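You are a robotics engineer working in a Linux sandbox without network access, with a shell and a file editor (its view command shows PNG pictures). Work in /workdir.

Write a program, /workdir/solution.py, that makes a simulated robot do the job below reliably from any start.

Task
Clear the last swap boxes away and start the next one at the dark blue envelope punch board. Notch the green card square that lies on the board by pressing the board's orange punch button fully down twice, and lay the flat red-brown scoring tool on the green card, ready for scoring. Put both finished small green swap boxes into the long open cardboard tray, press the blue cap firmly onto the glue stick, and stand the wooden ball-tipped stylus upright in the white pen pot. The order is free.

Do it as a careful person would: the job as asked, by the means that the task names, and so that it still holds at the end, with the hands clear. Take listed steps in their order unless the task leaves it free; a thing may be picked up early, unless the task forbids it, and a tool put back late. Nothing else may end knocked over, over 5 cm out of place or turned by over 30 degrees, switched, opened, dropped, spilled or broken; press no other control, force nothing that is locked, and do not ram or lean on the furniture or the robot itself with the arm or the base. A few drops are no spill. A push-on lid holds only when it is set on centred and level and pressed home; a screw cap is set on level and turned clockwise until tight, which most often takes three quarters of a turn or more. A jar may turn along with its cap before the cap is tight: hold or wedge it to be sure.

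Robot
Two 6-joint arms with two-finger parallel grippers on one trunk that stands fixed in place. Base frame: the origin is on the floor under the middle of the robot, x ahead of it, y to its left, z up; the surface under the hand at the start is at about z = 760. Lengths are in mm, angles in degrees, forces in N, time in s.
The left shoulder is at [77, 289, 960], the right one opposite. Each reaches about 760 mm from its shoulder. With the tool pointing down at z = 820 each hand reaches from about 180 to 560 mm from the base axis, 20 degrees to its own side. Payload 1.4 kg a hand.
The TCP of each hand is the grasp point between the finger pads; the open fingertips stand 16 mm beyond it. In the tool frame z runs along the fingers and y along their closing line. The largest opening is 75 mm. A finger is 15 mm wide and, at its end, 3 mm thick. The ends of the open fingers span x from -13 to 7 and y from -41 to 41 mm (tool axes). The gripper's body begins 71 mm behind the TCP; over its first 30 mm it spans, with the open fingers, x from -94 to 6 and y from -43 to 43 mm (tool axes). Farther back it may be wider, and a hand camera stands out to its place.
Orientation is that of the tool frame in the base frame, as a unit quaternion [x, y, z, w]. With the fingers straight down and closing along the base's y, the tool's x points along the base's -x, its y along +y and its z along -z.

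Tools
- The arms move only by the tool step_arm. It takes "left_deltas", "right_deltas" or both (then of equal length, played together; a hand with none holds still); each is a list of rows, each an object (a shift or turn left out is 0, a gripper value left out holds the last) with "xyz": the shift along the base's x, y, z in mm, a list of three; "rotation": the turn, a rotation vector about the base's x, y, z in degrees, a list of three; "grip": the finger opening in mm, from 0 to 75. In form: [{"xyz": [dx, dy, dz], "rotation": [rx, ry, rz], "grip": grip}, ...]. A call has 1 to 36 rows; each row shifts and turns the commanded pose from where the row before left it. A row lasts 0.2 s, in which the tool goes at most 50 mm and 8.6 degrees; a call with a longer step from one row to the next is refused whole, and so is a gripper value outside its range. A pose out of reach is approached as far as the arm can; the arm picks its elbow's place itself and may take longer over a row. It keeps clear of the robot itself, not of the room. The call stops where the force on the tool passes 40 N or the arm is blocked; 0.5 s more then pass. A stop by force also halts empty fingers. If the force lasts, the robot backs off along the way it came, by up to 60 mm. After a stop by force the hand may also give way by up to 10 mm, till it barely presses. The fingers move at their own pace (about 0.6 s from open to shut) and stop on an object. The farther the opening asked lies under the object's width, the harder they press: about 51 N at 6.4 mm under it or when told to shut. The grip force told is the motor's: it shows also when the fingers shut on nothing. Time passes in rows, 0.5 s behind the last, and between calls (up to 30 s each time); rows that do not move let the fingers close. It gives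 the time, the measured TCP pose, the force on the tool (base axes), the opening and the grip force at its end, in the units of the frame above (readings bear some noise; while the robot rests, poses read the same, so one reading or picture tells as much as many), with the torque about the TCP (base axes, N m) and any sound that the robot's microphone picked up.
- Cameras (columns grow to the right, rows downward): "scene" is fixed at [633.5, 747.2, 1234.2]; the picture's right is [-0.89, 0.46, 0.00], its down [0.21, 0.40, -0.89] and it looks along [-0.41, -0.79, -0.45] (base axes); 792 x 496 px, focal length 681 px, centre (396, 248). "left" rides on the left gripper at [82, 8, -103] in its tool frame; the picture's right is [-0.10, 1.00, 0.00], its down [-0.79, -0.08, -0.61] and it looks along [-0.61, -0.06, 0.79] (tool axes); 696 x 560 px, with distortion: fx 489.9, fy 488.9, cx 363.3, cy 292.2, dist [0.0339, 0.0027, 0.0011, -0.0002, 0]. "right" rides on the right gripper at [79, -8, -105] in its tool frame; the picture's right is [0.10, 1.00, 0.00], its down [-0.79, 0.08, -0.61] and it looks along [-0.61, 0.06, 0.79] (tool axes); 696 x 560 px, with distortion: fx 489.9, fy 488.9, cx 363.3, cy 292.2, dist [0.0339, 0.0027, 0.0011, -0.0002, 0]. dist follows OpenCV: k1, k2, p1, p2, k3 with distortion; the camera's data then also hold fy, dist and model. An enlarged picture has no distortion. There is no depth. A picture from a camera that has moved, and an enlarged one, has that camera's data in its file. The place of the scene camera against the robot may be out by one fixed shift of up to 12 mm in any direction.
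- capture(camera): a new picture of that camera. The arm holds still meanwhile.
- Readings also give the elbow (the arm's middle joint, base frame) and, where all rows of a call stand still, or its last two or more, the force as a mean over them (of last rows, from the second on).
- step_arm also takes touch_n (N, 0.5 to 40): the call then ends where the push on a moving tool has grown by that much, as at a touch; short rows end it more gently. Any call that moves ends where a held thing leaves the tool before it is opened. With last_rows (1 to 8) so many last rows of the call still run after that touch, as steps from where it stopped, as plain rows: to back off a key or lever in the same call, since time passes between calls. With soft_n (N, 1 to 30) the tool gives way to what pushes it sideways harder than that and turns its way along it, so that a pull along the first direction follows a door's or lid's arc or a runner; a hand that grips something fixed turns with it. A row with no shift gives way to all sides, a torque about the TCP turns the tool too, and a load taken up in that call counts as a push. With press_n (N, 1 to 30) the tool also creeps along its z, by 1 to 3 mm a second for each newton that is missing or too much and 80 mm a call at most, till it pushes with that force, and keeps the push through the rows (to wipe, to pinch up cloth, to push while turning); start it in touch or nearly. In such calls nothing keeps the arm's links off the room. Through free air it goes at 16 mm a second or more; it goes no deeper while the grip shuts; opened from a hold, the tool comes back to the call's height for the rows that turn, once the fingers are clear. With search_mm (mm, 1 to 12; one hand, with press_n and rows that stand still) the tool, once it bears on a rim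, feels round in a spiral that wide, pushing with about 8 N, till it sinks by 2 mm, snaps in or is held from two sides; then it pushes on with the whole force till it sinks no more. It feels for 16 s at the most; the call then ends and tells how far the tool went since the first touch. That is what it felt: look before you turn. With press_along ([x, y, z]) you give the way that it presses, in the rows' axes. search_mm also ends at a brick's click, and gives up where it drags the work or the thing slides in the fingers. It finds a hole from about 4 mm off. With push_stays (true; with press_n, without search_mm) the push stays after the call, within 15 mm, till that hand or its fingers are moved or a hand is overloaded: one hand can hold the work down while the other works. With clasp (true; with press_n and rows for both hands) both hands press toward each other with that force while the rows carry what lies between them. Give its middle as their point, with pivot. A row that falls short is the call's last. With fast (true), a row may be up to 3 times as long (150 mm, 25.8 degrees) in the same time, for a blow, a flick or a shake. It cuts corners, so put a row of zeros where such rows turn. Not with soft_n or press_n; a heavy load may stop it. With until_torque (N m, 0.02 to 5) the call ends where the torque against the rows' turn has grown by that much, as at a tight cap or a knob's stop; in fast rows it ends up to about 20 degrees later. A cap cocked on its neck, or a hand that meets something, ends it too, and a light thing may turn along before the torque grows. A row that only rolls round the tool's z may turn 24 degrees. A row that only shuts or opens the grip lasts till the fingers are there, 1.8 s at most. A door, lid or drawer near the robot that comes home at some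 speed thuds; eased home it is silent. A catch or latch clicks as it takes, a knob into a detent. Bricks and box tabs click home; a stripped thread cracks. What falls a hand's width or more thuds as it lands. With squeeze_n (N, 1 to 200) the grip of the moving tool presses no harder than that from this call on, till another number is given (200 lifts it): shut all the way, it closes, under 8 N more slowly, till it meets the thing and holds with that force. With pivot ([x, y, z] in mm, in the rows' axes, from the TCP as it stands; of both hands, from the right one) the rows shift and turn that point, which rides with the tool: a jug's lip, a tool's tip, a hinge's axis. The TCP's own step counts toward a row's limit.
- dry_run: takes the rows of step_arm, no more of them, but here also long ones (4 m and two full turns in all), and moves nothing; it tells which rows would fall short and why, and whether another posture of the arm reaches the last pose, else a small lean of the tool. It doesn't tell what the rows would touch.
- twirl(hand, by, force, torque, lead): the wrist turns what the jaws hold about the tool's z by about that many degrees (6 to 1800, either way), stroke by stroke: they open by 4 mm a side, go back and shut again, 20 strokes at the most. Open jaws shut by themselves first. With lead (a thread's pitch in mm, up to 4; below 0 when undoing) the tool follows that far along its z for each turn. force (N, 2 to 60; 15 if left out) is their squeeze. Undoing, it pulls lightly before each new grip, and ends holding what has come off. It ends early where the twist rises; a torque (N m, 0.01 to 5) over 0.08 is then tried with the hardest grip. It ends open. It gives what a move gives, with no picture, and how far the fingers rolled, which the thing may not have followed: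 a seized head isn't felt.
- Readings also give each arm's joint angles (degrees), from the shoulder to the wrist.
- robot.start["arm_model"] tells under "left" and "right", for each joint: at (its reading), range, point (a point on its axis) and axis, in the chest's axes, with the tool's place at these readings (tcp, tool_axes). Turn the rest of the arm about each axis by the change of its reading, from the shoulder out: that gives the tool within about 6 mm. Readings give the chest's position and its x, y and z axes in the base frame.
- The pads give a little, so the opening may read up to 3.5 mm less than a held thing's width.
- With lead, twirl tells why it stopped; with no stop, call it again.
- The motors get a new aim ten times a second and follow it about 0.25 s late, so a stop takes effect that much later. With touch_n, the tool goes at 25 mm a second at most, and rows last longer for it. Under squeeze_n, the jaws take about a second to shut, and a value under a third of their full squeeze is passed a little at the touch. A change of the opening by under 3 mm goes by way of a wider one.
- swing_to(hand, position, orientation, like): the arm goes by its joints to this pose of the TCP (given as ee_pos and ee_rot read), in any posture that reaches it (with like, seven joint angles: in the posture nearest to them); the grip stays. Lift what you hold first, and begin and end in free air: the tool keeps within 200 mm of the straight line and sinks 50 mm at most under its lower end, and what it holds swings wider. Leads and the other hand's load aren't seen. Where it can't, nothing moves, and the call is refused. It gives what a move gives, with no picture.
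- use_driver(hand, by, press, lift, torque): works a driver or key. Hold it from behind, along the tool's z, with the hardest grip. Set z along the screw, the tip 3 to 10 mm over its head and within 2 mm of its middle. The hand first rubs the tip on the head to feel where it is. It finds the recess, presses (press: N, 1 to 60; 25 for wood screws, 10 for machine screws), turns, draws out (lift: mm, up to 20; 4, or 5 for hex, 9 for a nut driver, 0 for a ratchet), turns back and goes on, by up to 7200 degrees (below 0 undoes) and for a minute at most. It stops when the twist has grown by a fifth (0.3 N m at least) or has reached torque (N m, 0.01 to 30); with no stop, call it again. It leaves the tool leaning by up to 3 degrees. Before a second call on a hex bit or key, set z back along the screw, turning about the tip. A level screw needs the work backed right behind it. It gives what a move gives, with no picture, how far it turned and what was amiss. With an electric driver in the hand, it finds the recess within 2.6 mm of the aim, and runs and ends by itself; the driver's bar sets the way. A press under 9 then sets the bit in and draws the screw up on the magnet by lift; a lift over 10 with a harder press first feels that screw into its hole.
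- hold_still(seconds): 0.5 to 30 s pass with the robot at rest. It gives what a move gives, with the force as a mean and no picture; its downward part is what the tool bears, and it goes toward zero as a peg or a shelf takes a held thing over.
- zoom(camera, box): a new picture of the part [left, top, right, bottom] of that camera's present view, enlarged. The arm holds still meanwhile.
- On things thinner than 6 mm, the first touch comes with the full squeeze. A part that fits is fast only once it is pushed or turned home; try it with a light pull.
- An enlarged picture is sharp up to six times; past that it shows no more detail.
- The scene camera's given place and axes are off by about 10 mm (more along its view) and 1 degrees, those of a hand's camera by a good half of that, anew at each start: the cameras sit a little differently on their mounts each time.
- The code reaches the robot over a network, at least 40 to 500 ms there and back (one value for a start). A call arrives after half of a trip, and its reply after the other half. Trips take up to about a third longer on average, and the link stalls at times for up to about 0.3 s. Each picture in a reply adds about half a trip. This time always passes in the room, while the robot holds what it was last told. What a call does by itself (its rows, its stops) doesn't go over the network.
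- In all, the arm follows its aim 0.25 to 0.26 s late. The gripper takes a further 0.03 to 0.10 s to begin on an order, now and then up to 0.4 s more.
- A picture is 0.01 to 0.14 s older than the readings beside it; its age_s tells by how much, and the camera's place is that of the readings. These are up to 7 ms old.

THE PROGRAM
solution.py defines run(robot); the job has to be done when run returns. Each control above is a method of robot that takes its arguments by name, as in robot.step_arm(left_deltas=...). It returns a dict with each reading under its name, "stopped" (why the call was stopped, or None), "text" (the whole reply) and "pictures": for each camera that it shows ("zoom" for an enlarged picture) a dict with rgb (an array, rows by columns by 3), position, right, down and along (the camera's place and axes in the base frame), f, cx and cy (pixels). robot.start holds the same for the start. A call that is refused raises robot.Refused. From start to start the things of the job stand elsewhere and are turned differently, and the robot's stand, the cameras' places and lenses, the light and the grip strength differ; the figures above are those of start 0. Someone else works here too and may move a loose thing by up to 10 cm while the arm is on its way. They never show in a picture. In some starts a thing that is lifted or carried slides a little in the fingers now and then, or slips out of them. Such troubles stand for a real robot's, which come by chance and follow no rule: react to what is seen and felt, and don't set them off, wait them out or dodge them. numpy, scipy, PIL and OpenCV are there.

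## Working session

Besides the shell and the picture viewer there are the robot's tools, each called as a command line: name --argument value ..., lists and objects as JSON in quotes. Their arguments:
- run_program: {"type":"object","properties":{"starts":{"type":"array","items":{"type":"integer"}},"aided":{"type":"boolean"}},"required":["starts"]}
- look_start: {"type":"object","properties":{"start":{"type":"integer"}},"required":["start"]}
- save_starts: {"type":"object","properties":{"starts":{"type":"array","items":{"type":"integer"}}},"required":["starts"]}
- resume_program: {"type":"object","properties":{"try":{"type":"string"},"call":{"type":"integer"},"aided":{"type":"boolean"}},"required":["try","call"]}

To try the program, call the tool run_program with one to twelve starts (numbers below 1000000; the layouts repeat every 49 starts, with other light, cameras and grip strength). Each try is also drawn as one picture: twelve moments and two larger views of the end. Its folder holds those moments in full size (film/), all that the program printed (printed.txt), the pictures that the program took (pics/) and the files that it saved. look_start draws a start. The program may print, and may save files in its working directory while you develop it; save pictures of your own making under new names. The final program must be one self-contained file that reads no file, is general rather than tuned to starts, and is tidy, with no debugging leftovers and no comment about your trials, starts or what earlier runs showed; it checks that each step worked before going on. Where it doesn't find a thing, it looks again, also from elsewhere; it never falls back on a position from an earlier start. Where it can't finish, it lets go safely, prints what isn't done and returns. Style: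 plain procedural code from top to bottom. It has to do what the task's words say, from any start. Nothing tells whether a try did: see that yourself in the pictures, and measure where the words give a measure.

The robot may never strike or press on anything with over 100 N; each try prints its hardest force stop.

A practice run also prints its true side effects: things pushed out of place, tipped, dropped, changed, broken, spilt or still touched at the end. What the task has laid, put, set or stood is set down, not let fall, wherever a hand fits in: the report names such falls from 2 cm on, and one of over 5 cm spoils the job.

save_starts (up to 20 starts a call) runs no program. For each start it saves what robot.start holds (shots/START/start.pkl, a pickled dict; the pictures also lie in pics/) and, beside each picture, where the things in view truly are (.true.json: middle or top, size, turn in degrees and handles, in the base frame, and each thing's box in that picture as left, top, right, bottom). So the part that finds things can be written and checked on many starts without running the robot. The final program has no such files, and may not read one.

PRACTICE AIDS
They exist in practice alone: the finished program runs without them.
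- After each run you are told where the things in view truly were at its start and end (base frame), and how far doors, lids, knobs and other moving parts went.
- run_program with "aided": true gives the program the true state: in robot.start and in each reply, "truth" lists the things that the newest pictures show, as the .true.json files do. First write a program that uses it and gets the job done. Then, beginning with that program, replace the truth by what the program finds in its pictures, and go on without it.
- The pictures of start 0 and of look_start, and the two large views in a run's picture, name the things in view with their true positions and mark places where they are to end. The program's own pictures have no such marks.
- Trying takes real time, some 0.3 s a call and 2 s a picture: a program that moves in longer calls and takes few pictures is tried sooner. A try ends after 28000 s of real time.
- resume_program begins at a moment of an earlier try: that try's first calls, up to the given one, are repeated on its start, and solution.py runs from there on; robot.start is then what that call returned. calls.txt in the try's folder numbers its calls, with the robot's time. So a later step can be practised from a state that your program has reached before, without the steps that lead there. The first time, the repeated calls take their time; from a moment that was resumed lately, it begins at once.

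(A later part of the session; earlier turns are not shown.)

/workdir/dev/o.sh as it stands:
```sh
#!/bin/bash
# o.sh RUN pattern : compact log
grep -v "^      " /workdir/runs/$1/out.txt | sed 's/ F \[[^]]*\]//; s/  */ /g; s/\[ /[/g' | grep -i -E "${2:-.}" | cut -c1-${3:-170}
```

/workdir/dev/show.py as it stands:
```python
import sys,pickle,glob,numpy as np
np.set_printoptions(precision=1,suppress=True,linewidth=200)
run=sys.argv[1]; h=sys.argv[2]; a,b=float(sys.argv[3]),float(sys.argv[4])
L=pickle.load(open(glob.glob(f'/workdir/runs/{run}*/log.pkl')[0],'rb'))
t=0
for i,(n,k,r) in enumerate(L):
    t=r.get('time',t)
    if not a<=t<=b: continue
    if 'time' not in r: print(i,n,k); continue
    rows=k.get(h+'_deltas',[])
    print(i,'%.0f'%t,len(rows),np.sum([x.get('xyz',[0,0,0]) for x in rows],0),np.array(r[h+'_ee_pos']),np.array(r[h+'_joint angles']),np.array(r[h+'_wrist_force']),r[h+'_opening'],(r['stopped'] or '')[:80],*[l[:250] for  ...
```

run_program --starts '[230,201,254,278,248,279,253,261]'

```text
start 230: the program ran to its end; ended at 630 s after 322 calls; force stops 0; side effects: none; picture: runs/060_start230/film.png
truly, at the start (base frame, mm): orange punch button middle [399.0, 50.0, 787.0], slid to -0.0 (shut 0.0, open 8.0); swap box middle [549.0, 215.0, 773.0], turned -90.0 degrees; cardboard tray top [296.0, 332.0, 764.0], turned -174.0 degrees; swap box middle [549.0, 125.0, 773.0], turned -90.0 degrees; glue stick middle [549.0, 15.0, 804.0], turned -90.0 degrees; scoring tool middle [213.0, -185.0, 763.0], turned -96.0 degrees; card square middle [335.0, 50.0, 768.0]; ball stylus middle [444.0, -280.0, 764.0], turned 44.0 degrees; pen pot top [362.0, -179.0, 764.0], turned -97.0 degrees; pen pot middle [362.0, -179.0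, 809.0], turned -97.0 degrees; envelope punch board middle [341.0, 49.0, 771.0], turned -90.0 degrees; cardboard tray middle [296.0, 332.0, 774.0], turned -174.0 degrees; glue stick cap middle [550.0, -70.0, 778.0], turned -90.0 degrees; circle punch lever middle [547.0, -276.0, 802.0], turned to -0.0 degrees (shut 0.0, open 7.0); circle punch middle [553.0, -275.0, 775.0], turned -86.0 degrees; card square middle [554.0, 386.0, 763.0]
truly, at the end (base frame, mm): orange punch button middle [400.0, 50.0, 787.0], slid to -0.0 (shut 0.0, open 8.0); swap box middle [336.0, 338.0, 773.0], turned -174.0 degrees; cardboard tray top [296.0, 333.0, 764.0], turned -174.0 degrees; swap box middle [246.0, 328.0, 773.0], turned -174.0 degrees; glue stick middle [549.0, 14.0, 804.0], turned -90.0 degrees; scoring tool middle [332.0, 52.0, 771.0], turned 88.0 degrees; card square middle [335.0, 50.0, 768.0]; ball stylus middle [375.0, -200.0, 817.0], turned -52.0 degrees; pen pot top [362.0, -181.0, 764.0], turned -99.0 degrees; pen pot middle [362.0, -181.0, 809.0], turned -99.0 degrees; cardboard tray middle [296.0, 333.0, 774.0], turned -174.0 degrees; envelope punch board middle [341.0, 49.0, 771.0], turned -90.0 degrees; circle punch lever middle [547.0, -276.0, 802.0], turned to -0.0 degrees (shut 0.0, open 7.0); circle punch middle [553.0, -275.0, 775.0], turned -86.0 degrees; heart punch lever middle [554.0, -385.0, 803.0], turned to -0.0 degrees (shut 0.0, open 7.0); glue stick cap middle [549.0, 14.0, 838.0], turned -70.0 degrees
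truly, parts that move: orange punch button slides from 0 (shut) to 8 (open) mm: -0 at the start, -0 to 8 on the way, -0 at the end; circle punch lever turns from 0 (shut) to 7 (open) degrees: -0 at the start, -0 to -0 on the way, -0 at the end; heart punch lever turns from 0 (shut) to 7 (open) degrees: -0 at the start, -0 to -0 on the way, -0 at the end; flower embosser lever turns from 0 (shut) to 7 (open) degrees: -0 at the start, -0 to -0 on the way, -0 at the end; kitchen scale tare button slides from 0 (shut) to 2 (open) mm: -0 at the start, -0 to -0 on the way, -0 at the end; green ink pad lid turns from 0 (shut) to 180 (open) degrees: -0 at the start, -0 to -0 on the way, -0 at the end
cal [332.6  51.1  -0.2 104.3] 0.52 [0.9 1.  1.3] [9, 9]
cal [332.7  51.1  -0.2 104.3] 0.52 [0.9 0.9 1.3] [9, 9]

start 201: the program ran to its end; ended at 455 s after 297 calls; force stops 0; side effects: none; picture: runs/060_start201/film.png
truly, at the start (base frame, mm): orange punch button middle [449.0, 100.0, 787.0], slid to -0.0 (shut 0.0, open 8.0); swap box middle [599.0, 265.0, 773.0], turned -90.0 degrees; cardboard tray top [398.0, 390.0, 764.0], turned -128.0 degrees; swap box middle [599.0, 175.0, 773.0], turned -90.0 degrees; glue stick middle [599.0, 65.0, 804.0], turned -90.0 degrees; scoring tool middle [283.0, -154.0, 763.0], turned -135.0 degrees; card square middle [385.0, 100.0, 768.0]; ball stylus middle [391.0, -316.0, 764.0], turned 144.0 degrees; pen pot top [490.0, -95.0, 764.0], turned -90.0 degrees; envelope punch board middle [391.0, 99.0, 771.0], turned -90.0 degrees; cardboard tray middle [398.0, 390.0, 774.0], turned -128.0 degrees; pen pot middle [490.0, -95.0, 809.0], turned -90.0 degrees; card square middle [604.0, 436.0, 763.0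]; glue stick cap middle [600.0, -20.0, 778.0], turned -90.0 degrees; circle punch lever middle [597.0, -226.0, 802.0], turned to -0.0 degrees (shut 0.0, open 7.0); craft mat middle [681.0, 415.0, 761.0], turned -86.0 degrees
truly, at the end (base frame, mm): orange punch button middle [450.0, 100.0, 787.0], slid to -0.0 (shut 0.0, open 8.0); swap box middle [371.0, 355.0, 773.0], turned -78.0 degrees; cardboard tray top [403.0, 392.0, 764.0], turned -128.0 degrees; swap box middle [430.0, 427.0, 773.0], turned 12.0 degrees; glue stick middle [600.0, 64.0, 804.0], turned -90.0 degrees; scoring tool middle [382.0, 99.0, 771.0], turned 108.0 degrees; card square middle [385.0, 100.0, 768.0]; ball stylus middle [512.0, -85.0, 817.0], turned -160.0 degrees; pen pot top [491.0, -94.0, 764.0], turned -90.0 degrees; envelope punch board middle [391.0, 99.0, 771.0], turned -90.0 degrees; cardboard tray middle [403.0, 392.0, 774.0], turned -128.0 degrees; pen pot middle [491.0, -94.0, 809.0], turned -90.0 degrees; circle punch lever middle [597.0, -226.0, 802.0], turned to -0.0 degrees (shut 0.0, open 7.0); heart punch lever middle [604.0, -335.0, 803.0], turned to -0.0 degrees (shut 0.0, open 7.0); glue stick cap middle [600.0, 64.0, 838.0], turned -92.0 degrees; circle punch middle [603.0, -225.0, 775.0], turned -86.0 degrees
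truly, parts that move: orange punch button slides from 0 (shut) to 8 (open) mm: -0 at the start, -0 to 8 on the way, -0 at the end; circle punch lever turns from 0 (shut) to 7 (open) degrees: -0 at the start, -0 to -0 on the way, -0 at the end; heart punch lever turns from 0 (shut) to 7 (open) degrees: -0 at the start, -0 to -0 on the way, -0 at the end; green ink pad lid turns from 0 (shut) to 180 (open) degrees: -0 at the start, -0 to -0 on the way, -0 at the end; flower embosser lever turns from 0 (shut) to 7 (open) degrees: -0 at the start, -0 to -0 on the way, -0 at the end; kitchen scale tare button slides from 0 (shut) to 2 (open) mm: -0 at the start, -0 to -0 on the way, -0 at the end
cal [387.5  97.   -0.  104.4] 0.82 [1.2 1.4 1.7] [9, 9]
cal [387.5  97.    0.  104.4] 0.82 [1.2 1.4 1.7] [9, 9]
move thing: the fingers met something on their way down to the first box

start 254: the program ran to its end; ended at 562 s after 349 calls; force stops 0; side effects: none; picture: runs/060_start254/film.png
truly, at the start (base frame, mm): orange punch button middle [399.0, 50.0, 787.0], slid to -0.0 (shut 0.0, open 8.0); swap box middle [549.0, 215.0, 773.0], turned -90.0 degrees; cardboard tray top [373.0, 297.0, 764.0], turned -91.0 degrees; swap box middle [549.0, 125.0, 773.0], turned -90.0 degrees; glue stick middle [549.0, 15.0, 804.0], turned -90.0 degrees; scoring tool middle [340.0, -168.0, 763.0], turned 104.0 degrees; card square middle [335.0, 50.0, 768.0]; ball stylus middle [474.0, -328.0, 764.0], turned 95.0 degrees; pen pot top [439.0, -183.0, 764.0], turned 90.0 degrees; envelope punch board middle [341.0, 49.0, 771.0], turned -90.0 degrees; pen pot middle [439.0, -183.0, 809.0], turned 90.0 degrees; cardboard tray middle [373.0, 297.0, 774.0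], turned -91.0 degrees; glue stick cap middle [550.0, -70.0, 778.0], turned -90.0 degrees; circle punch lever middle [547.0, -276.0, 802.0], turned to -0.0 degrees (shut 0.0, open 7.0); circle punch middle [553.0, -275.0, 775.0], turned -86.0 degrees; heart punch lever middle [554.0, -385.0, 803.0], turned to -0.0 degrees (shut 0.0, open 7.0)
truly, at the end (base frame, mm): orange punch button middle [400.0, 50.0, 787.0], slid to -0.0 (shut 0.0, open 8.0); swap box middle [378.0, 346.0, 773.0], turned 169.0 degrees; cardboard tray top [377.0, 299.0, 764.0], turned -91.0 degrees; swap box middle [377.0, 257.0, 773.0], turned -151.0 degrees; glue stick middle [551.0, 16.0, 804.0], turned -90.0 degrees; scoring tool middle [332.0, 51.0, 771.0], turned 58.0 degrees; card square middle [335.0, 50.0, 768.0]; ball stylus middle [454.0, -202.0, 817.0], turned 129.0 degrees; pen pot top [439.0, -183.0, 764.0], turned 90.0 degrees; pen pot middle [439.0, -183.0, 809.0], turned 90.0 degrees; cardboard tray middle [377.0, 299.0, 774.0], turned -91.0 degrees; envelope punch board middle [341.0, 49.0, 771.0], turned -90.0 degrees; circle punch lever middle [547.0, -276.0, 802.0], turned to -0.0 degrees (shut 0.0, open 7.0); circle punch middle [553.0, -275.0, 775.0], turned -86.0 degrees; heart punch lever middle [554.0, -385.0, 803.0], turned to -0.0 degrees (shut 0.0, open 7.0); glue stick cap middle [551.0, 16.0, 838.0], turned -71.0 degrees
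truly, parts that move: orange punch button slides from 0 (shut) to 8 (open) mm: -0 at the start, -0 to 8 on the way, -0 at the end; circle punch lever turns from 0 (shut) to 7 (open) degrees: -0 at the start, -0 to -0 on the way, -0 at the end; heart punch lever turns from 0 (shut) to 7 (open) degrees: -0 at the start, -0 to -0 on the way, -0 at the end; flower embosser lever turns from 0 (shut) to 7 (open) degrees: -0 at the start, -0 to -0 on the way, -0 at the end; kitchen scale tare button slides from 0 (shut) to 2 (open) mm: -0 at the start, -0 to -0 on the way, -0 at the end
cal [336.2  50.5  -0.  104.4] 0.58 [0.9 1.  1.1] [9, 9]
cal [336.1  50.5   0.  104.4] 0.58 [0.9 1.  1.1] [9, 9]

start 278: the program ran to its end; ended at 487 s after 316 calls; force stops 0; side effects: none; picture: runs/060_start278/film.png
truly, at the start (base frame, mm): orange punch button middle [399.0, 50.0, 787.0], slid to -0.0 (shut 0.0, open 8.0); swap box middle [549.0, 215.0, 773.0], turned -90.0 degrees; cardboard tray top [300.0, 334.0, 764.0], turned -108.0 degrees; swap box middle [549.0, 125.0, 773.0], turned -90.0 degrees; glue stick middle [549.0, 15.0, 804.0], turned -90.0 degrees; scoring tool middle [250.0, -218.0, 763.0], turned -151.0 degrees; card square middle [335.0, 50.0, 768.0]; ball stylus middle [435.0, -223.0, 764.0], turned -7.0 degrees; pen pot top [407.0, -152.0, 764.0], turned 8.0 degrees; pen pot middle [407.0, -152.0, 809.0], turned 8.0 degrees; envelope punch board middle [341.0, 49.0, 771.0], turned -90.0 degrees; cardboard tray middle [300.0, 334.0, 774.0], turned -108.0 degrees; glue stick cap middle [550.0, -70.0, 778.0], turned -90.0 degrees; circle punch lever middle [547.0, -276.0, 802.0], turned to -0.0 degrees (shut 0.0, open 7.0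); card square middle [554.0, 386.0, 763.0]; circle punch middle [553.0, -275.0, 775.0], turned -86.0 degrees
truly, at the end (base frame, mm): orange punch button middle [400.0, 50.0, 787.0], slid to -0.0 (shut 0.0, open 8.0); swap box middle [310.0, 379.0, 773.0], turned -58.0 degrees; swap box middle [283.0, 289.0, 773.0], turned -39.0 degrees; glue stick middle [549.0, 14.0, 804.0], turned -90.0 degrees; scoring tool middle [331.0, 51.0, 771.0], turned -91.0 degrees; card square middle [335.0, 50.0, 768.0]; ball stylus middle [424.0, -173.0, 817.0], turned 134.0 degrees; pen pot top [409.0, -154.0, 764.0], turned 9.0 degrees; pen pot middle [409.0, -154.0, 809.0], turned 9.0 degrees; cardboard tray middle [298.0, 339.0, 774.0], turned -108.0 degrees; envelope punch board middle [341.0, 49.0, 771.0], turned -90.0 degrees; circle punch lever middle [547.0, -276.0, 802.0], turned to -0.0 degrees (shut 0.0, open 7.0); circle punch middle [553.0, -275.0, 775.0], turned -86.0 degrees; heart punch lever middle [554.0, -385.0, 803.0], turned to -0.0 degrees (shut 0.0, open 7.0); glue stick cap middle [549.0, 14.0, 838.0], turned -49.0 degrees; card square middle [554.0, 386.0, 763.0]
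truly, parts that move: orange punch button slides from 0 (shut) to 8 (open) mm: -0 at the start, -0 to 8 on the way, -0 at the end; circle punch lever turns from 0 (shut) to 7 (open) degrees: -0 at the start, -0 to -0 on the way, -0 at the end; heart punch lever turns from 0 (shut) to 7 (open) degrees: -0 at the start, -0 to -0 on the way, -0 at the end; flower embosser lever turns from 0 (shut) to 7 (open) degrees: -0 at the start, -0 to -0 on the way, -0 at the end; kitchen scale tare button slides from 0 (shut) to 2 (open) mm: -0 at the start, -0 to -0 on the way, -0 at the end; green ink pad lid turns from 0 (shut) to 180 (open) degrees: -0 at the start, -0 to -0 on the way, -0 at the end
cal [337.7  48.   -0.  104.3] 0.51 [0.8 0.9 1.2] [9, 9]
cal [337.8  48.   -0.  104.3] 0.51 [0.8 0.9 1.2] [9, 9]

start 248: the program ran to its end; ended at 455 s after 281 calls; force stops 0; side effects: none; picture: runs/060_start248/film.png
truly, at the start (base frame, mm): orange punch button middle [399.0, 50.0, 787.0], slid to -0.0 (shut 0.0, open 8.0); swap box middle [549.0, 215.0, 773.0], turned -90.0 degrees; cardboard tray top [354.0, 415.0, 764.0], turned -91.0 degrees; swap box middle [549.0, 125.0, 773.0], turned -90.0 degrees; glue stick middle [549.0, 15.0, 804.0], turned -90.0 degrees; scoring tool middle [218.0, -155.0, 763.0], turned 96.0 degrees; card square middle [335.0, 50.0, 768.0]; ball stylus middle [323.0, -248.0, 764.0], turned 175.0 degrees; pen pot top [416.0, -164.0, 764.0], turned 112.0 degrees; pen pot middle [416.0, -164.0, 809.0], turned 112.0 degrees; envelope punch board middle [341.0, 49.0, 771.0], turned -90.0 degrees; cardboard tray middle [354.0, 415.0, 774.0], turned -91.0 degrees; glue stick cap middle [550.0, -70.0, 778.0],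 turned -90.0 degrees; circle punch lever middle [547.0, -276.0, 802.0], turned to -0.0 degrees (shut 0.0, open 7.0); card square middle [554.0, 386.0, 763.0]; circle punch middle [553.0, -275.0, 775.0], turned -86.0 degrees
truly, at the end (base frame, mm): orange punch button middle [400.0, 50.0, 787.0], slid to -0.0 (shut 0.0, open 8.0); swap box middle [352.0, 462.0, 773.0], turned -42.0 degrees; cardboard tray top [351.0, 420.0, 764.0], turned -91.0 degrees; swap box middle [353.0, 370.0, 773.0], turned -41.0 degrees; glue stick middle [549.0, 14.0, 804.0], turned -90.0 degrees; scoring tool middle [330.0, 49.0, 771.0], turned 121.0 degrees; card square middle [335.0, 50.0, 768.0]; ball stylus middle [444.0, -154.0, 817.0], turned -161.0 degrees; pen pot top [420.0, -163.0, 764.0], turned 112.0 degrees; pen pot middle [420.0, -163.0, 809.0], turned 112.0 degrees; cardboard tray middle [351.0, 420.0, 774.0], turned -91.0 degrees; envelope punch board middle [341.0, 49.0, 771.0], turned -90.0 degrees; circle punch lever middle [547.0, -276.0, 802.0], turned to -0.0 degrees (shut 0.0, open 7.0); circle punch middle [553.0, -275.0, 775.0], turned -86.0 degrees; heart punch lever middle [554.0, -385.0, 803.0], turned to -0.0 degrees (shut 0.0, open 7.0); glue stick cap middle [549.0, 14.0, 838.0], turned -61.0 degrees
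truly, parts that move: orange punch button slides from 0 (shut) to 8 (open) mm: -0 at the start, -0 to 8 on the way, -0 at the end; circle punch lever turns from 0 (shut) to 7 (open) degrees: -0 at the start, -0 to -0 on the way, -0 at the end; flower embosser lever turns from 0 (shut) to 7 (open) degrees: -0 at the start, -0 to -0 on the way, -0 at the end; heart punch lever turns from 0 (shut) to 7 (open) degrees: -0 at the start, -0 to -0 on the way, -0 at the end; kitchen scale tare button slides from 0 (shut) to 2 (open) mm: -0 at the start, -0 to -0 on the way, -0 at the end
cal [336.   48.7  -0.2 104.4] 0.53 [0.7 0.8 1. ] [9, 9]
cal [336.1  48.7  -0.2 104.4] 0.53 [0.8 0.8 1. ] [9, 9]

start 279: the program ran to its end; ended at 683 s after 383 calls; force stops 0; side effects: none; picture: runs/060_start279/film.png
truly, at the start (base frame, mm): orange punch button middle [399.0, 50.0, 787.0], slid to -0.0 (shut 0.0, open 8.0); swap box middle [549.0, 215.0, 773.0], turned -90.0 degrees; cardboard tray top [296.0, 332.0, 764.0], turned -174.0 degrees; swap box middle [549.0, 125.0, 773.0], turned -90.0 degrees; glue stick middle [549.0, 15.0, 804.0], turned -90.0 degrees; scoring tool middle [213.0, -185.0, 763.0], turned -96.0 degrees; card square middle [335.0, 50.0, 768.0]; ball stylus middle [444.0, -280.0, 764.0], turned 44.0 degrees; pen pot top [362.0, -179.0, 764.0], turned -97.0 degrees; envelope punch board middle [341.0, 49.0, 771.0], turned -90.0 degrees; pen pot middle [362.0, -179.0, 809.0], turned -97.0 degrees; cardboard tray middle [296.0, 332.0, 774.0], turned -174.0 degrees; circle punch lever middle [547.0, -276.0, 802.0], turned to -0.0 degrees (shut 0.0, open 7.0); glue stick cap middle [550.0, -70.0, 778.0], turned -90.0 degrees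; circle punch middle [553.0, -275.0, 775.0], turned -86.0 degrees; card square middle [554.0, 386.0, 763.0]
truly, at the end (base frame, mm): orange punch button middle [400.0, 50.0, 787.0], slid to -0.0 (shut 0.0, open 8.0); swap box middle [341.0, 335.0, 773.0], turned -173.0 degrees; cardboard tray top [296.0, 332.0, 764.0], turned -174.0 degrees; swap box middle [250.0, 325.0, 773.0], turned -173.0 degrees; glue stick middle [550.0, 14.0, 804.0], turned -90.0 degrees; scoring tool middle [330.0, 47.0, 771.0], turned -62.0 degrees; card square middle [335.0, 50.0, 768.0]; ball stylus middle [386.0, -165.0, 816.0], turned 22.0 degrees; pen pot top [366.0, -176.0, 764.0], turned -95.0 degrees; pen pot middle [366.0, -176.0, 809.0], turned -95.0 degrees; cardboard tray middle [296.0, 332.0, 774.0], turned -174.0 degrees; envelope punch board middle [341.0, 49.0, 771.0], turned -90.0 degrees; circle punch lever middle [547.0, -276.0, 802.0], turned to -0.0 degrees (shut 0.0, open 7.0); circle punch middle [553.0, -275.0, 775.0], turned -86.0 degrees; heart punch lever middle [554.0, -385.0, 803.0], turned to -0.0 degrees (shut 0.0, open 7.0); glue stick cap middle [550.0, 14.0, 838.0], turned -80.0 degrees
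truly, parts that move: orange punch button slides from 0 (shut) to 8 (open) mm: -0 at the start, -0 to 8 on the way, -0 at the end; circle punch lever turns from 0 (shut) to 7 (open) degrees: -0 at the start, -0 to -0 on the way, -0 at the end; flower embosser lever turns from 0 (shut) to 7 (open) degrees: -0 at the start, -0 to -0 on the way, -0 at the end; heart punch lever turns from 0 (shut) to 7 (open) degrees: -0 at the start, -0 to -0 on the way, -0 at the end; kitchen scale tare button slides from 0 (shut) to 2 (open) mm: -0 at the start, -0 to -0 on the way, -0 at the end
cal [333.5  49.4  -0.1 104.3] 0.62 [0.9 0.9 1.3] [9, 9]
cal [333.5  49.3  -0.1 104.3] 0.63 [0.9 1.  1.3] [9, 9]
move thing: stopped in row 8 (right hand): the held thing left the tool; the commanded pose is now the measured one
move thing: the fingers missed the stylus

start 253: the program ran to its end; ended at 493 s after 317 calls; force stops 0; side effects: none; picture: runs/060_start253/film.png
truly, at the start (base frame, mm): orange punch button middle [399.0, 50.0, 787.0], slid to -0.0 (shut 0.0, open 8.0); swap box middle [549.0, 215.0, 773.0], turned -90.0 degrees; cardboard tray top [329.0, 349.0, 764.0], turned 133.0 degrees; swap box middle [549.0, 125.0, 773.0], turned -90.0 degrees; glue stick middle [549.0, 15.0, 804.0], turned -90.0 degrees; scoring tool middle [250.0, -213.0, 763.0], turned -100.0 degrees; card square middle [335.0, 50.0, 768.0]; ball stylus middle [427.0, -299.0, 764.0], turned 144.0 degrees; pen pot top [351.0, -176.0, 764.0], turned -1.0 degrees; envelope punch board middle [341.0, 49.0, 771.0], turned -90.0 degrees; pen pot middle [351.0, -176.0, 809.0], turned -1.0 degrees; cardboard tray middle [329.0, 349.0, 774.0], turned 133.0 degrees;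 glue stick cap middle [550.0, -70.0, 778.0], turned -90.0 degrees; circle punch lever middle [547.0, -276.0, 802.0], turned to -0.0 degrees (shut 0.0, open 7.0); circle punch middle [553.0, -275.0, 775.0], turned -86.0 degrees; grid paper pad middle [649.0, 35.0, 762.0], turned -86.0 degrees
truly, at the end (base frame, mm): orange punch button middle [400.0, 50.0, 787.0], slid to -0.0 (shut 0.0, open 8.0); swap box middle [362.0, 319.0, 773.0], turned -99.0 degrees; cardboard tray top [332.0, 355.0, 764.0], turned 131.0 degrees; swap box middle [300.0, 384.0, 773.0], turned -119.0 degrees; glue stick middle [549.0, 15.0, 804.0], turned -90.0 degrees; scoring tool middle [329.0, 45.0, 771.0], turned -121.0 degrees; card square middle [335.0, 50.0, 768.0]; ball stylus middle [366.0, -201.0, 817.0], turned 119.0 degrees; pen pot top [353.0, -180.0, 764.0], turned -1.0 degrees; pen pot middle [353.0, -180.0, 809.0], turned -1.0 degrees; cardboard tray middle [332.0, 355.0, 774.0], turned 131.0 degrees; envelope punch board middle [341.0, 49.0, 771.0], turned -90.0 degrees; circle punch lever middle [547.0, -276.0, 802.0], turned to -0.0 degrees (shut 0.0, open 7.0); circle punch middle [553.0, -275.0, 775.0], turned -86.0 degrees; heart punch lever middle [554.0, -385.0, 803.0], turned to -0.0 degrees (shut 0.0, open 7.0); glue stick cap middle [549.0, 15.0, 838.0], turned -79.0 degrees
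truly, parts that move: orange punch button slides from 0 (shut) to 8 (open) mm: -0 at the start, -0 to 8 on the way, -0 at the end; circle punch lever turns from 0 (shut) to 7 (open) degrees: -0 at the start, -0 to -0 on the way, -0 at the end; heart punch lever turns from 0 (shut) to 7 (open) degrees: -0 at the start, -0 to -0 on the way, -0 at the end; flower embosser lever turns from 0 (shut) to 7 (open) degrees: -0 at the start, -0 to -0 on the way, -0 at the end; kitchen scale tare button slides from 0 (shut) to 2 (open) mm: -0 at the start, -0 to -0 on the way, -0 at the end; green ink pad lid turns from 0 (shut) to 180 (open) degrees: -0 at the start, -0 to -0 on the way, -0 at the end
cal [336.2  49.4  -0.3 104.7] 0.67 [0.9 1.3 1.5] [9, 9]
cal [336.3  49.4  -0.3 104.7] 0.67 [0.9 1.3 1.5] [9, 9]

start 261: the program ran to its end; ended at 487 s after 290 calls; force stops 0; side effects: none; picture: runs/060_start261/film.png
truly, at the start (base frame, mm): orange punch button middle [449.0, 50.0, 787.0], slid to -0.0 (shut 0.0, open 8.0); swap box middle [599.0, 215.0, 773.0], turned -90.0 degrees; cardboard tray top [361.0, 386.0, 764.0], turned 117.0 degrees; swap box middle [599.0, 125.0, 773.0], turned -90.0 degrees; glue stick middle [599.0, 15.0, 804.0], turned -90.0 degrees; scoring tool middle [365.0, -226.0, 763.0], turned -19.0 degrees; card square middle [385.0, 50.0, 768.0]; ball stylus middle [483.0, -306.0, 764.0], turned 120.0 degrees; pen pot top [490.0, -145.0, 764.0], turned -90.0 degrees; envelope punch board middle [391.0, 49.0, 771.0], turned -90.0 degrees; pen pot middle [490.0, -145.0, 809.0], turned -90.0 degrees; cardboard tray middle [361.0, 386.0, 774.0], turned 117.0 degrees; glue stick cap middle [600.0, -70.0, 778.0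], turned -90.0 degrees; circle punch lever middle [597.0, -276.0, 802.0], turned to -0.0 degrees (shut 0.0, open 7.0); circle punch middle [603.0, -275.0, 775.0], turned -86.0 degrees; heart punch lever middle [604.0, -385.0, 803.0], turned to -0.0 degrees (shut 0.0, open 7.0)
truly, at the end (base frame, mm): orange punch button middle [450.0, 50.0, 787.0], slid to -0.0 (shut 0.0, open 8.0); swap box middle [387.0, 347.0, 773.0], turned -103.0 degrees; cardboard tray top [362.0, 386.0, 764.0], turned 117.0 degrees; swap box middle [344.0, 427.0, 773.0], turned -23.0 degrees; glue stick middle [599.0, 15.0, 804.0], turned -90.0 degrees; scoring tool middle [381.0, 51.0, 771.0], turned 58.0 degrees; card square middle [385.0, 50.0, 768.0]; ball stylus middle [510.0, -136.0, 816.0], turned 21.0 degrees; pen pot top [490.0, -144.0, 764.0], turned -89.0 degrees; cardboard tray middle [362.0, 386.0, 774.0], turned 117.0 degrees; pen pot middle [490.0, -144.0, 809.0], turned -89.0 degrees; envelope punch board middle [391.0, 49.0, 771.0], turned -90.0 degrees; circle punch lever middle [597.0, -276.0, 802.0], turned to -0.0 degrees (shut 0.0, open 7.0); circle punch middle [603.0, -275.0, 775.0], turned -86.0 degrees; heart punch lever middle [604.0, -385.0, 803.0], turned to -0.0 degrees (shut 0.0, open 7.0); glue stick cap middle [599.0, 15.0, 838.0], turned -41.0 degrees
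truly, parts that move: orange punch button slides from 0 (shut) to 8 (open) mm: -0 at the start, -0 to 8 on the way, -0 at the end; circle punch lever turns from 0 (shut) to 7 (open) degrees: -0 at the start, -0 to -0 on the way, -0 at the end; heart punch lever turns from 0 (shut) to 7 (open) degrees: -0 at the start, -0 to -0 on the way, -0 at the end; flower embosser lever turns from 0 (shut) to 7 (open) degrees: -0 at the start, -0 to -0 on the way, -0 at the end; kitchen scale tare button slides from 0 (shut) to 2 (open) mm: -0 at the start, -0 to -0 on the way, -0 at the end
cal [386.1  50.4  -0.1 104.6] 0.46 [0.9 0.9 1. ] [9, 9]
cal [386.2  50.4  -0.  104.6] 0.43 [0.9 0.9 1. ] [9, 9]
move thing: the fingers missed the first box
```

```bash
cd /workdir; for r in 056_start201 060_start201 060_start261 060_start248; do echo $r; bash dev/o.sh $r "box|tray|down|eased" 170 | awk '$1<290' | head -24; done; bash dev/o.sh 060_start230 "push|tool" 200 | tail -9; bash dev/o.sh 060_start279 "push|TROUBLE|shut sty|sighted sty" 200
```

```text
056_start201
146 l sighted first box [602. 174.5 764. ] [0. 1.5 0. ] 0 0.67 [569.8 171.6 848.3] o 70.2 
156 l at first box 0.6860214719247324 [597.3 174.1 786.5] o 70.2 
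158 l shut first box [0. 5.5 21.8 270. 24. 0. 0. 70. -0. ] [596.4 173.6 782.6] o 53.1 
164 l sighted tray [392. 396.5 760. ] [-8. 7. 0.] 0 0.63 [261.7 462.6 1048.7] o 53.1 
174 l down 0.41296662706554343 [0. 5.6 18.6 270. 24. 0. 0. 70. 0. ] [421.8 422.6 783. ] o 53.1 
175 l eased [422.2 422.7 783.2] o 53.1 
180 l sighted first box [426.4 423.2 764. ] [-1. -1.5 -0.6] 0 0.69 [391. 417.5 969.9] o 74.9 
184 l sighted second box [601. 264.5 764. ] [-1. 1.5 0. ] 0 0.66 [577.4 261.4 852.3] o 69.8 
195 l at second box 0.3426035522343227 [594.5 264.6 786.2] o 69.8 
197 l shut second box [0. 5.5 21.8 270. 24. 0. 0. 70. -0. ] [593.2 265.4 782.4] o 53.1 
203 l sighted tray [392. 396.5 760. ] [-8. 7. 0.] 0 0.62 [261.2 461.7 1050.7] o 53.1 
212 l down 2.997648447963229 [0. 7.5 18.6 270. 24. 0. 0. 70. 0. ] [365.5 351.8 785.6] o 53.1 
213 l eased [366. 351.7 786. ] o 53.1 
219 l sighted second box [373.5 354. 764. ] [0.5 -0.5 -3.5] -0 0.66 [323.3 350.9 997.3] o 74.9 
269 l eased [-0.7 -1.2 -0.1] [590.3 65.9 846.2] o 24.6 
060_start201
148 l sighted first box [601.5 174. 764. ] [0. 1. 0.] 0 0.67 [570.6 171.5 847.9] o 70.1 
157 l at first box 13.124139867202985 [597.9 174. 798.9] o 70.0 
157 l TROUBLE move_thing ['first box'] the fingers met something on their way down to the first box [597.9 174. 798.9] o 70.0 
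161 l sighted first box [623.5 124.5 764. ] [22. -49.5 0. ] 5 0.55 [563.7 179.3 844.4] o 75.0 
163 l sighted first box [624. 123.5 764. ] [0.5 -1. 0. ] -2 0.60 [505.6 166.5 966.1] o 75.0 
166 l sighted first box [622.5 124. 764. ] [-1.5 0.5 0. ] 2 0.59 [601.4 162.4 848.8] o 67.9 
176 l at first box 0.8715211769015241 [616.3 130.4 786.4] o 67.9 
182 l shut first box [6.3 3.7 21.5 210. 40. 0. 0. 68. -7.5] [619.9 129.6 787.2] o 35.3 
188 l sighted tray [391.5 396. 760. ] [-8.5 6.5 0. ] 0 0.56 [257.6 461. 1049.4] o 34.5 
197 l down 2.6338323513886053 [5.2 3. 23.2 210. 40.5 0. 0. 68. 0. ] [423.1 424.7 789.8] o 34.5 
198 l eased [423.1 424.9 790.3] o 34.5 
204 l sighted first box [431.5 426.6 764. ] [2.5 0.5 -3.1] -150 0.73 [387.6 415.1 971.5] o 74.7 
206 l sighted first box [431.5 425.6 764. ] [0. -1. 0.] 178 0.63 [407.4 395.8 968.5] o 74.7 
210 l sighted second box [601. 264. 764.] [-0.5 1. 0. ] 0 0.67 [572.2 263. 849.4] o 69.9 
220 l at second box 0.5477648312524934 [595.6 264.3 786.4] o 69.9 
222 l shut second box [0. 5.5 21.8 270. 24. 0. 0. 70. -0. ] [595. 264.9 783.5] o 52.9 
228 l sighted tray [395. 398. 760.] [-5. 8.5 0. ] 0 0.63 [259.2 460.3 1049. ] o 52.9 
238 l down 4.11255399440347 [0. 6. 19.4 270. 24.8 0. 0. 70. 0. ] [367.2 352.7 787.6] o 52.6 
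239 l eased [367.5 352.4 788.7] o 52.6 
244 l sighted second box [373.4 353. 764. ] [0. -0.5 -5.2] -1 0.69 [321.6 348.6 998.8] o 75.0 
060_start261
164 l sighted first box [601. 216. 764.] [0. 0. 0.] 0 0.66 [571.9 216.8 848.5] o 70.3 
176 l at first box 0.3186770961609682 [595.8 216.2 786.1] o 70.3 
182 l shut first box [0. 5.5 21.8 270. 24. 0. 0. 70. -0. ] [594.6 216.5 783. ] o 0.0 
182 l TROUBLE move_thing ['first box'] the fingers missed the first box [594.6 216.5 783. ] o 0.0 
186 l sighted first box [653.5 175.5 764. ] [52.5 -40.5 0. ] -7 0.50 [553.9 215.5 845.1] o 69.8 
189 l sighted first box [653. 175.5 764. ] [-0.5 0. 0. ] 7 0.60 [533.6 203.8 968.9] o 74.7 
192 l sighted first box [650. 176. 764.] [-3. 0.5 0. ] -2 0.54 [607. 174.2 848.2] o 73.2 
206 l at first box 0.556249213650517 [643.3 176.8 786. ] o 70.3 
209 l shut first box [0. 7.3 21.5 270. 40. 0. 0. 70. -0. ] [643.6 176.6 785.7] o 52.9 
215 l sighted tray [356.5 384.5 760. ] [-8. -3.5 0. ] 0 0.58 [285.5 331.4 1048.5] o 52.9 
226 l down 1.0511779037377664 [0. 6.4 21.7 270. 40.5 0. 0. 70. 0. ] [379.6 350. 786.8] o 52.9 
227 l eased [379.6 349.1 787.2] o 52.9 
234 l sighted first box [390.1 349.2 764. ] [4. 1.5 -1.5] 0 0.66 [337.9 345.4 1001.9] o 75.0 
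238 l sighted second box [599. 126. 764.] [-1.5 0.5 0. ] 0 0.63 [563.2 126. 850.6] o 71.6 
250 l at second box -1.2798960613602048 [592.2 126.5 784.5] o 70.3 
253 l shut second box [0. 6.5 21.8 270. 32. 0. 0. 70. -0. ] [591.6 126.3 782. ] o 53.1 
260 l sighted tray [357.5 384. 760. ] [-7. -4. 0.] 0 0.66 [287.8 334.6 1050. ] o 53.1 
269 l down 1.0199822116247788 [0. 7.4 18. 270. 32. 0. 0. 70. 0. ] [342.2 421.2 783. ] o 53.1 
270 l eased [342.9 421.8 783.4] o 53.1 
277 l sighted second box [346.8 429.1 764. ] [1. 0.5 -1.3] 1 0.60 [298.7 412. 997.9] o 74.9 
060_start248
160 l sighted first box [551.5 216. 764. ] [1. 1.5 0. ] 0 0.66 [528.2 217.1 846. ] o 70.2 
172 l at first box -0.2801945894208302 [547. 216.1 785.2] o 70.2 
175 l shut first box [0. 4.4 21.5 270. 16. 0. 0. 70. -0. ] [545.8 216. 782.8] o 53.2 
180 l sighted tray [349.5 416.5 760. ] [-5.5 0. 0. ] 0 0.63 [261.2 420.4 1047.1] o 53.1 
192 l down 0.48181169673284785 [0. 5.7 18.8 270. 16.8 0. 0. 70. 0. ] [353. 457.9 783.2] o 53.1 
193 l eased [352.9 458.2 783.9] o 53.1 
199 l sighted first box [353.2 464.1 764. ] [-3.5 1.5 -1.1] -1 0.66 [310.7 444.4 998.7] o 74.9 
204 l sighted second box [550. 125.5 764. ] [0. 1. 0.] 0 0.65 [525. 124.8 847.6] o 69.7 
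216 l at second box 0.13990349309005978 [546.1 124.5 785.8] o 69.7 
219 l shut second box [0. 5. 21.7 270. 20. 0. 0. 70. -0. ] [544.6 124.8 782.4] o 53.4 
225 l sighted tray [353.5 421. 760. ] [-1.5 4.5 0. ] 0 0.66 [265.1 421.3 1047.3] o 52.8 
235 l down 0.9593944509948642 [0. 5.4 18.4 270. 21.1 0. 0. 70. 0. ] [351.6 367.7 783.4] o 53.2 
236 l eased [352.2 368.1 783.8] o 52.9 
242 l sighted second box [355.4 370.2 764. ] [-0.5 -2. -1.4] -1 0.62 [306.1 367.4 999.4] o 74.8 
509 r push aside tool [-19.6 -22. 16.7 90. 0. 0. 0. 0. 0. ] 3.686933712882681 -5.7942883029222685 [188.5 -163. 770.9] o 0.1 
513 r pushed [194.9 -168.6 773.8] o 0.1 
518 r sighted tool [277.9 -240.9 760. ] [38.5 -53.5 0. ] -9 0.80 [239.6 -200.9 985.8] o 74.8 
522 r sighted tool [279.4 -239.4 760. ] [1.5 1.5 0. ] 1 0.79 [280.5 -261.2 1016.5] o 74.8 
530 r sighted tool [279.4 -240.4 760. ] [0. -1. 0.] 0 0.86 [279.1 -242.9 836.7] o 38.7 
544 r at tool -0.6667404045933836 [281.4 -235.8 776.7] o 34.3 
548 r shut tool [-5.9 0. 17.4 0. -5. 0. 0. 34. -0. ] [282.8 -237.4 777. ] o 16.4 
574 r sighted tool [329.5 53.3 768. ] [0.5 1. -5.4] -0 0.92 [273.7 -32. 1010.7] o 74.8 
333 r sighted stylus [446. -278.5 760. ] [2.5 1.5 0. ] 0 0.86 [410.9 -315.6 838.1] o 23.3 
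350 r shut stylus [-37.1 0. 17.5 0. 6. 0. 0. 23. -0.9] [419.8 -304.5 774.9] o 7.9 
354 r TROUBLE move_thing ['stylus'] stopped in row 8 (right hand): the held thing left the tool; the commanded pose is now the measured one [420.4 -192.3 923.2] o 0.1 stopped in row 8 (right hand): th
406 r sighted stylus [435.5 -263. 760. ] [1.5 -1.5 0. ] 0 0.85 [418. -267. 834.4] o 24.1 
426 r shut stylus [-4.2 0. 18.1 0. 12. 0. 0. 23. -1.8] [431.5 -264.8 775.4] o 0.0 
426 r TROUBLE move_thing ['stylus'] the fingers missed the stylus [431.5 -264.8 775.4] o 0.0 
432 r sighted stylus NO [394.6 -284.8 836.5] o 37.0 
435 r sighted stylus NO [376.9 -274.4 1005.3] o 75.1 
438 r sighted stylus NO [398.8 -309.4 1005.3] o 75.1 
443 r sighted stylus [336. -287. 760.] [-99.5 -24. 0. ] 0 0.87 [396.3 -219.2 1002.9] o 75.1 
495 r sighted stylus [337.5 -286.5 760. ] [-0.5 -0.5 0. ] 0 0.64 [389.8 -278.8 837.4] o 39.1 
521 r shut stylus [29.5 0. 18.6 0. -18. 0. -7. 37. -3. ] [371.3 -281.7 776. ] o 5.5 
545 r sighted stylus [360.5 -179.5 760. ] [0. 0. 0.] 0 0.49 [271.1 -220.1 1056.8] o 74.7 
565 r push aside tool [24.1 -18.5 20.4 80. -15. 15. 0. 0. 0. ] -9.80248379868296 -6.076962584323837 [187.5 -209.6 774.3] o 0.0 
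568 r pushed [219. -213.1 775.8] o 0.0 
```

```bash
cd /workdir; (ulimit -v 3400000; timeout 120 python dev/show.py 060_start230 right 497 516 | cut -c1-170; echo; timeout 120 python dev/show.py 060_start279 right 557 571 | cut -c1-170; echo;  timeout 120 python dev/show.py 060_start248 left 185 197 | cut -c1-170 ); bash dev/o.sh 060_start279 "tool" 200 | tail -7
```

```text
254 499 5 [  4.1  -0.8 -36.5] [ 187.1 -151.5  802.1] [ 39.8   2.4   0.  146.9  26.5  88.9  42.4] [-0.9 -0.7  1.8] 0.1 
255 500 2 [-0.2  0.  -4. ] [ 186.9 -151.2  798.9] [ 39.8   3.2   0.  147.2  25.4  88.9  42.4] [-0.3  0.1  2.5] 0.1 
256 501 2 [-0.1 -0.2 -4. ] [ 186.5 -150.9  795.2] [ 40.    4.    0.  147.5  24.4  88.9  42.6] [-0.5  0.2  1. ] 0.1 
257 503 2 [-0.2 -0.1 -4. ] [ 185.5 -151.7  791.4] [ 40.    4.7   0.  148.1  23.2  88.9  42.6] [ 0.6 -0.8  1.5] 0.1 
258 504 2 [ 0.4  0.5 -4. ] [ 186.6 -150.9  786.8] [ 40.    5.9   0.  148.2  21.8  88.9  42.6] [ 0.1 -0.9  1.3] 0.1 
259 505 2 [-1.   0.5 -4. ] [ 186.4 -150.5  783.7] [ 40.1   6.7   0.  148.5  20.8  88.9  42.7] [ 0.6 -0.6  2.2] 0.1 
260 507 2 [-0.7  0.  -4. ] [ 185.8 -150.5  779.8] [ 40.2   7.5   0.  148.9  19.4  88.9  42.8] [ 0.9 -1.1  2.3] 0.1 
261 508 2 [-0.1 -0.2 -4. ] [ 184.7 -150.3  775.5] [ 40.4   8.5   0.  149.3  18.   88.9  43. ] [-0.3 -2.1  3.3] 0.1 
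262 509 2 [ 1.  -0.7 -3.1] [ 185.4 -150.6  772.6] [ 40.2   9.3   0.  149.4  17.2  88.9  42.9] [-0.3 -1.1  3.7] 0.1 
263 511 2 [1.8 3.1 3.5] [ 185.3 -150.3  772.7] [ 40.4   9.4   0.  149.3  17.3  89.   42.9] [ 3.   1.2 -0.8] 0.1 
264 513 7 [32.5 -4.  -0.5] [ 191.9 -157.9  774.1] [ 35.6  13.5   0.  144.7  22.6  86.   38. ] [-8.  -0.6  2.6] 0.1 
265 515 5 [-4.1 -2.6 53.1] [ 210.3 -157.   822.8] [ 34.7   2.8   0.  140.4  33.9  88.2  37.6] [ 1.9  1.2 -3.3] 0.1 

312 558 2 [-0.2  0.4 -4. ] [ 188.1 -203.2  796.3] [  9.8   7.2   0.  151.   25.9  69.1  20.4] [-0.6  0.   1.8] 0.0 
313 559 2 [-1.1  0.  -4. ] [ 187.5 -203.3  792.7] [  9.9   8.1   0.  151.4  24.6  69.1  20.4] [-0.5 -0.4  1.3] 0.0 
314 560 2 [-0.7  0.1 -4. ] [ 186.9 -203.2  788.3] [  9.9   9.1   0.  151.8  23.2  69.1  20.4] [ 0.6 -1.   1.6] 0.0 
315 561 2 [-0.4  0.1 -4. ] [ 186.3 -203.1  784.7] [  9.9  10.1   0.  152.1  21.9  69.1  20.4] [-0.9 -0.6  1.5] 0.0 
316 562 2 [-0. -0. -4.] [ 185.4 -203.3  780.3] [  9.9  11.2   0.  152.6  20.4  69.1  20.4] [ 0.8 -1.4  2.2] 0.0 
317 564 2 [ 1.1 -0.8 -4. ] [ 184.9 -204.1  776.9] [  9.7  12.4   0.  152.6  19.5  69.1  20.4] [-1.   0.4  1.1] 0.0 
318 565 2 [ 1.4 -0.2 -2. ] [ 184.6 -204.   774.8] [  9.7  13.1   0.  152.6  19.1  69.1  20.3] [-3.4  0.6  2. ] 0.0 
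319 566 2 [ 1.  -1.7  0.6] [ 186.4 -204.9  774.7] [  9.6  13.1   0.  152.4  19.1  69.4  20.2] [0.2 1.2 0.4] 0.0 
320 568 7 [31.2 -5.1 -0.5] [ 216.2 -208.7  775.7] [  7.3  17.9   0.  144.7  23.3  69.6  18. ] [-3.6  2.3  2.8] 0.0 
321 570 5 [ 4.2 -0.  54.9] [ 218.3 -209.   827. ] [  7.3   6.8   0.  140.9  38.   69.8  17.9] [ 0.8  0.9 -2. ] 0.0 

108 186 5 [ -0.3  -0.1 -45.7] [350.1 450.2 793.1] [-27.4  22.8   0.  122.3  21.6  94.8  18.9] [-0.4  0.   2.6] 53.1 
109 187 2 [ 0.3  0.4 -4. ] [350.2 450.8 788.5] [-27.5  23.6   0.  122.4  20.8  94.8  18.9] [1.2 0.6 1. ] 53.1 
110 188 2 [-0.1  0.3 -4. ] [350.6 450.7 784.4] [-27.5  24.2   0.  122.6  19.9  94.8  18.9] [0.2 0.2 2.2] 53.1 
111 189 2 [-1.3  2.1 -4. ] [349.9 451.8 780.2] [-27.7  24.9   0.  122.9  19.   94.8  18.9] [0.3 0.6 2.2] 53.1 
112 190 2 [-0.5  0.6 -2.7] [350.2 452.4 779.3] [-27.7  25.    0.  122.9  18.7  94.8  18.8] [ 0.6 -0.9  3.6] 53.1 
113 191 2 [-0.5 -0.1 -1.8] [350.3 452.6 779.1] [-27.8  25.    0.  123.   18.5  94.8  18.8] [ 0.7 -0.5  4.7] 53.1 
114 192 2 [-0.6 -0.3 -1.7] [350.3 452.9 778.9] [-27.8  25.    0.  123.2  18.2  94.9  18.8] [3.7 0.6 5.9] 53.1 
115 193 2 [6.1 0.4 8.6] [350.6 452.5 779.5] [-27.7  24.9   0.  123.2  18.1  94.8  18.8] [0.2 0.2 1.6] 53.1 
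116 194 2 [0 0 0] [351.  452.7 779.7] [-27.7  24.9   0.  123.1  18.1  94.9  18.8] [-2.1 -1.2  0.7] 64.8 
117 196 6 [ 4.7  2.2 56.5] [354.3 454.6 829.8] [-27.7  18.    0.  118.9  28.6  94.8  18.8] [-0.4 -0.5 -4. ] 64.8 
565 r push aside tool [24.1 -18.5 20.4 80. -15. 15. 0. 0. 0. ] -9.80248379868296 -6.076962584323837 [187.5 -209.6 774.3] o 0.0 
573 r sighted tool [226.4 -185. 760. ] [-13.5 5. 0. ] 11 0.87 [235.9 -199.8 985.7] o 75.0 
576 r sighted tool [227.4 -186. 760. ] [1. -1. 0.] 0 0.83 [216.4 -244.8 1008.2] o 75.0 
590 l sighted tool [227.4 -183.5 760. ] [0. 2.5 0. ] 0 0.92 [244.9 -159.5 837.6] o 75.2 
603 l at tool -0.0931395720197088 [246.3 -171. 778.3] o 75.2 
611 l shut tool [-10.3 0. 18.4 0. 15. 0. 20. 74. -0. ] [245. -170.6 778.8] o 16.6 
633 l sighted tool [327.7 47. 768. ] [-2. -0.5 -4.3] -3 0.87 [299.4 88.2 990.1] o 74.6 
```

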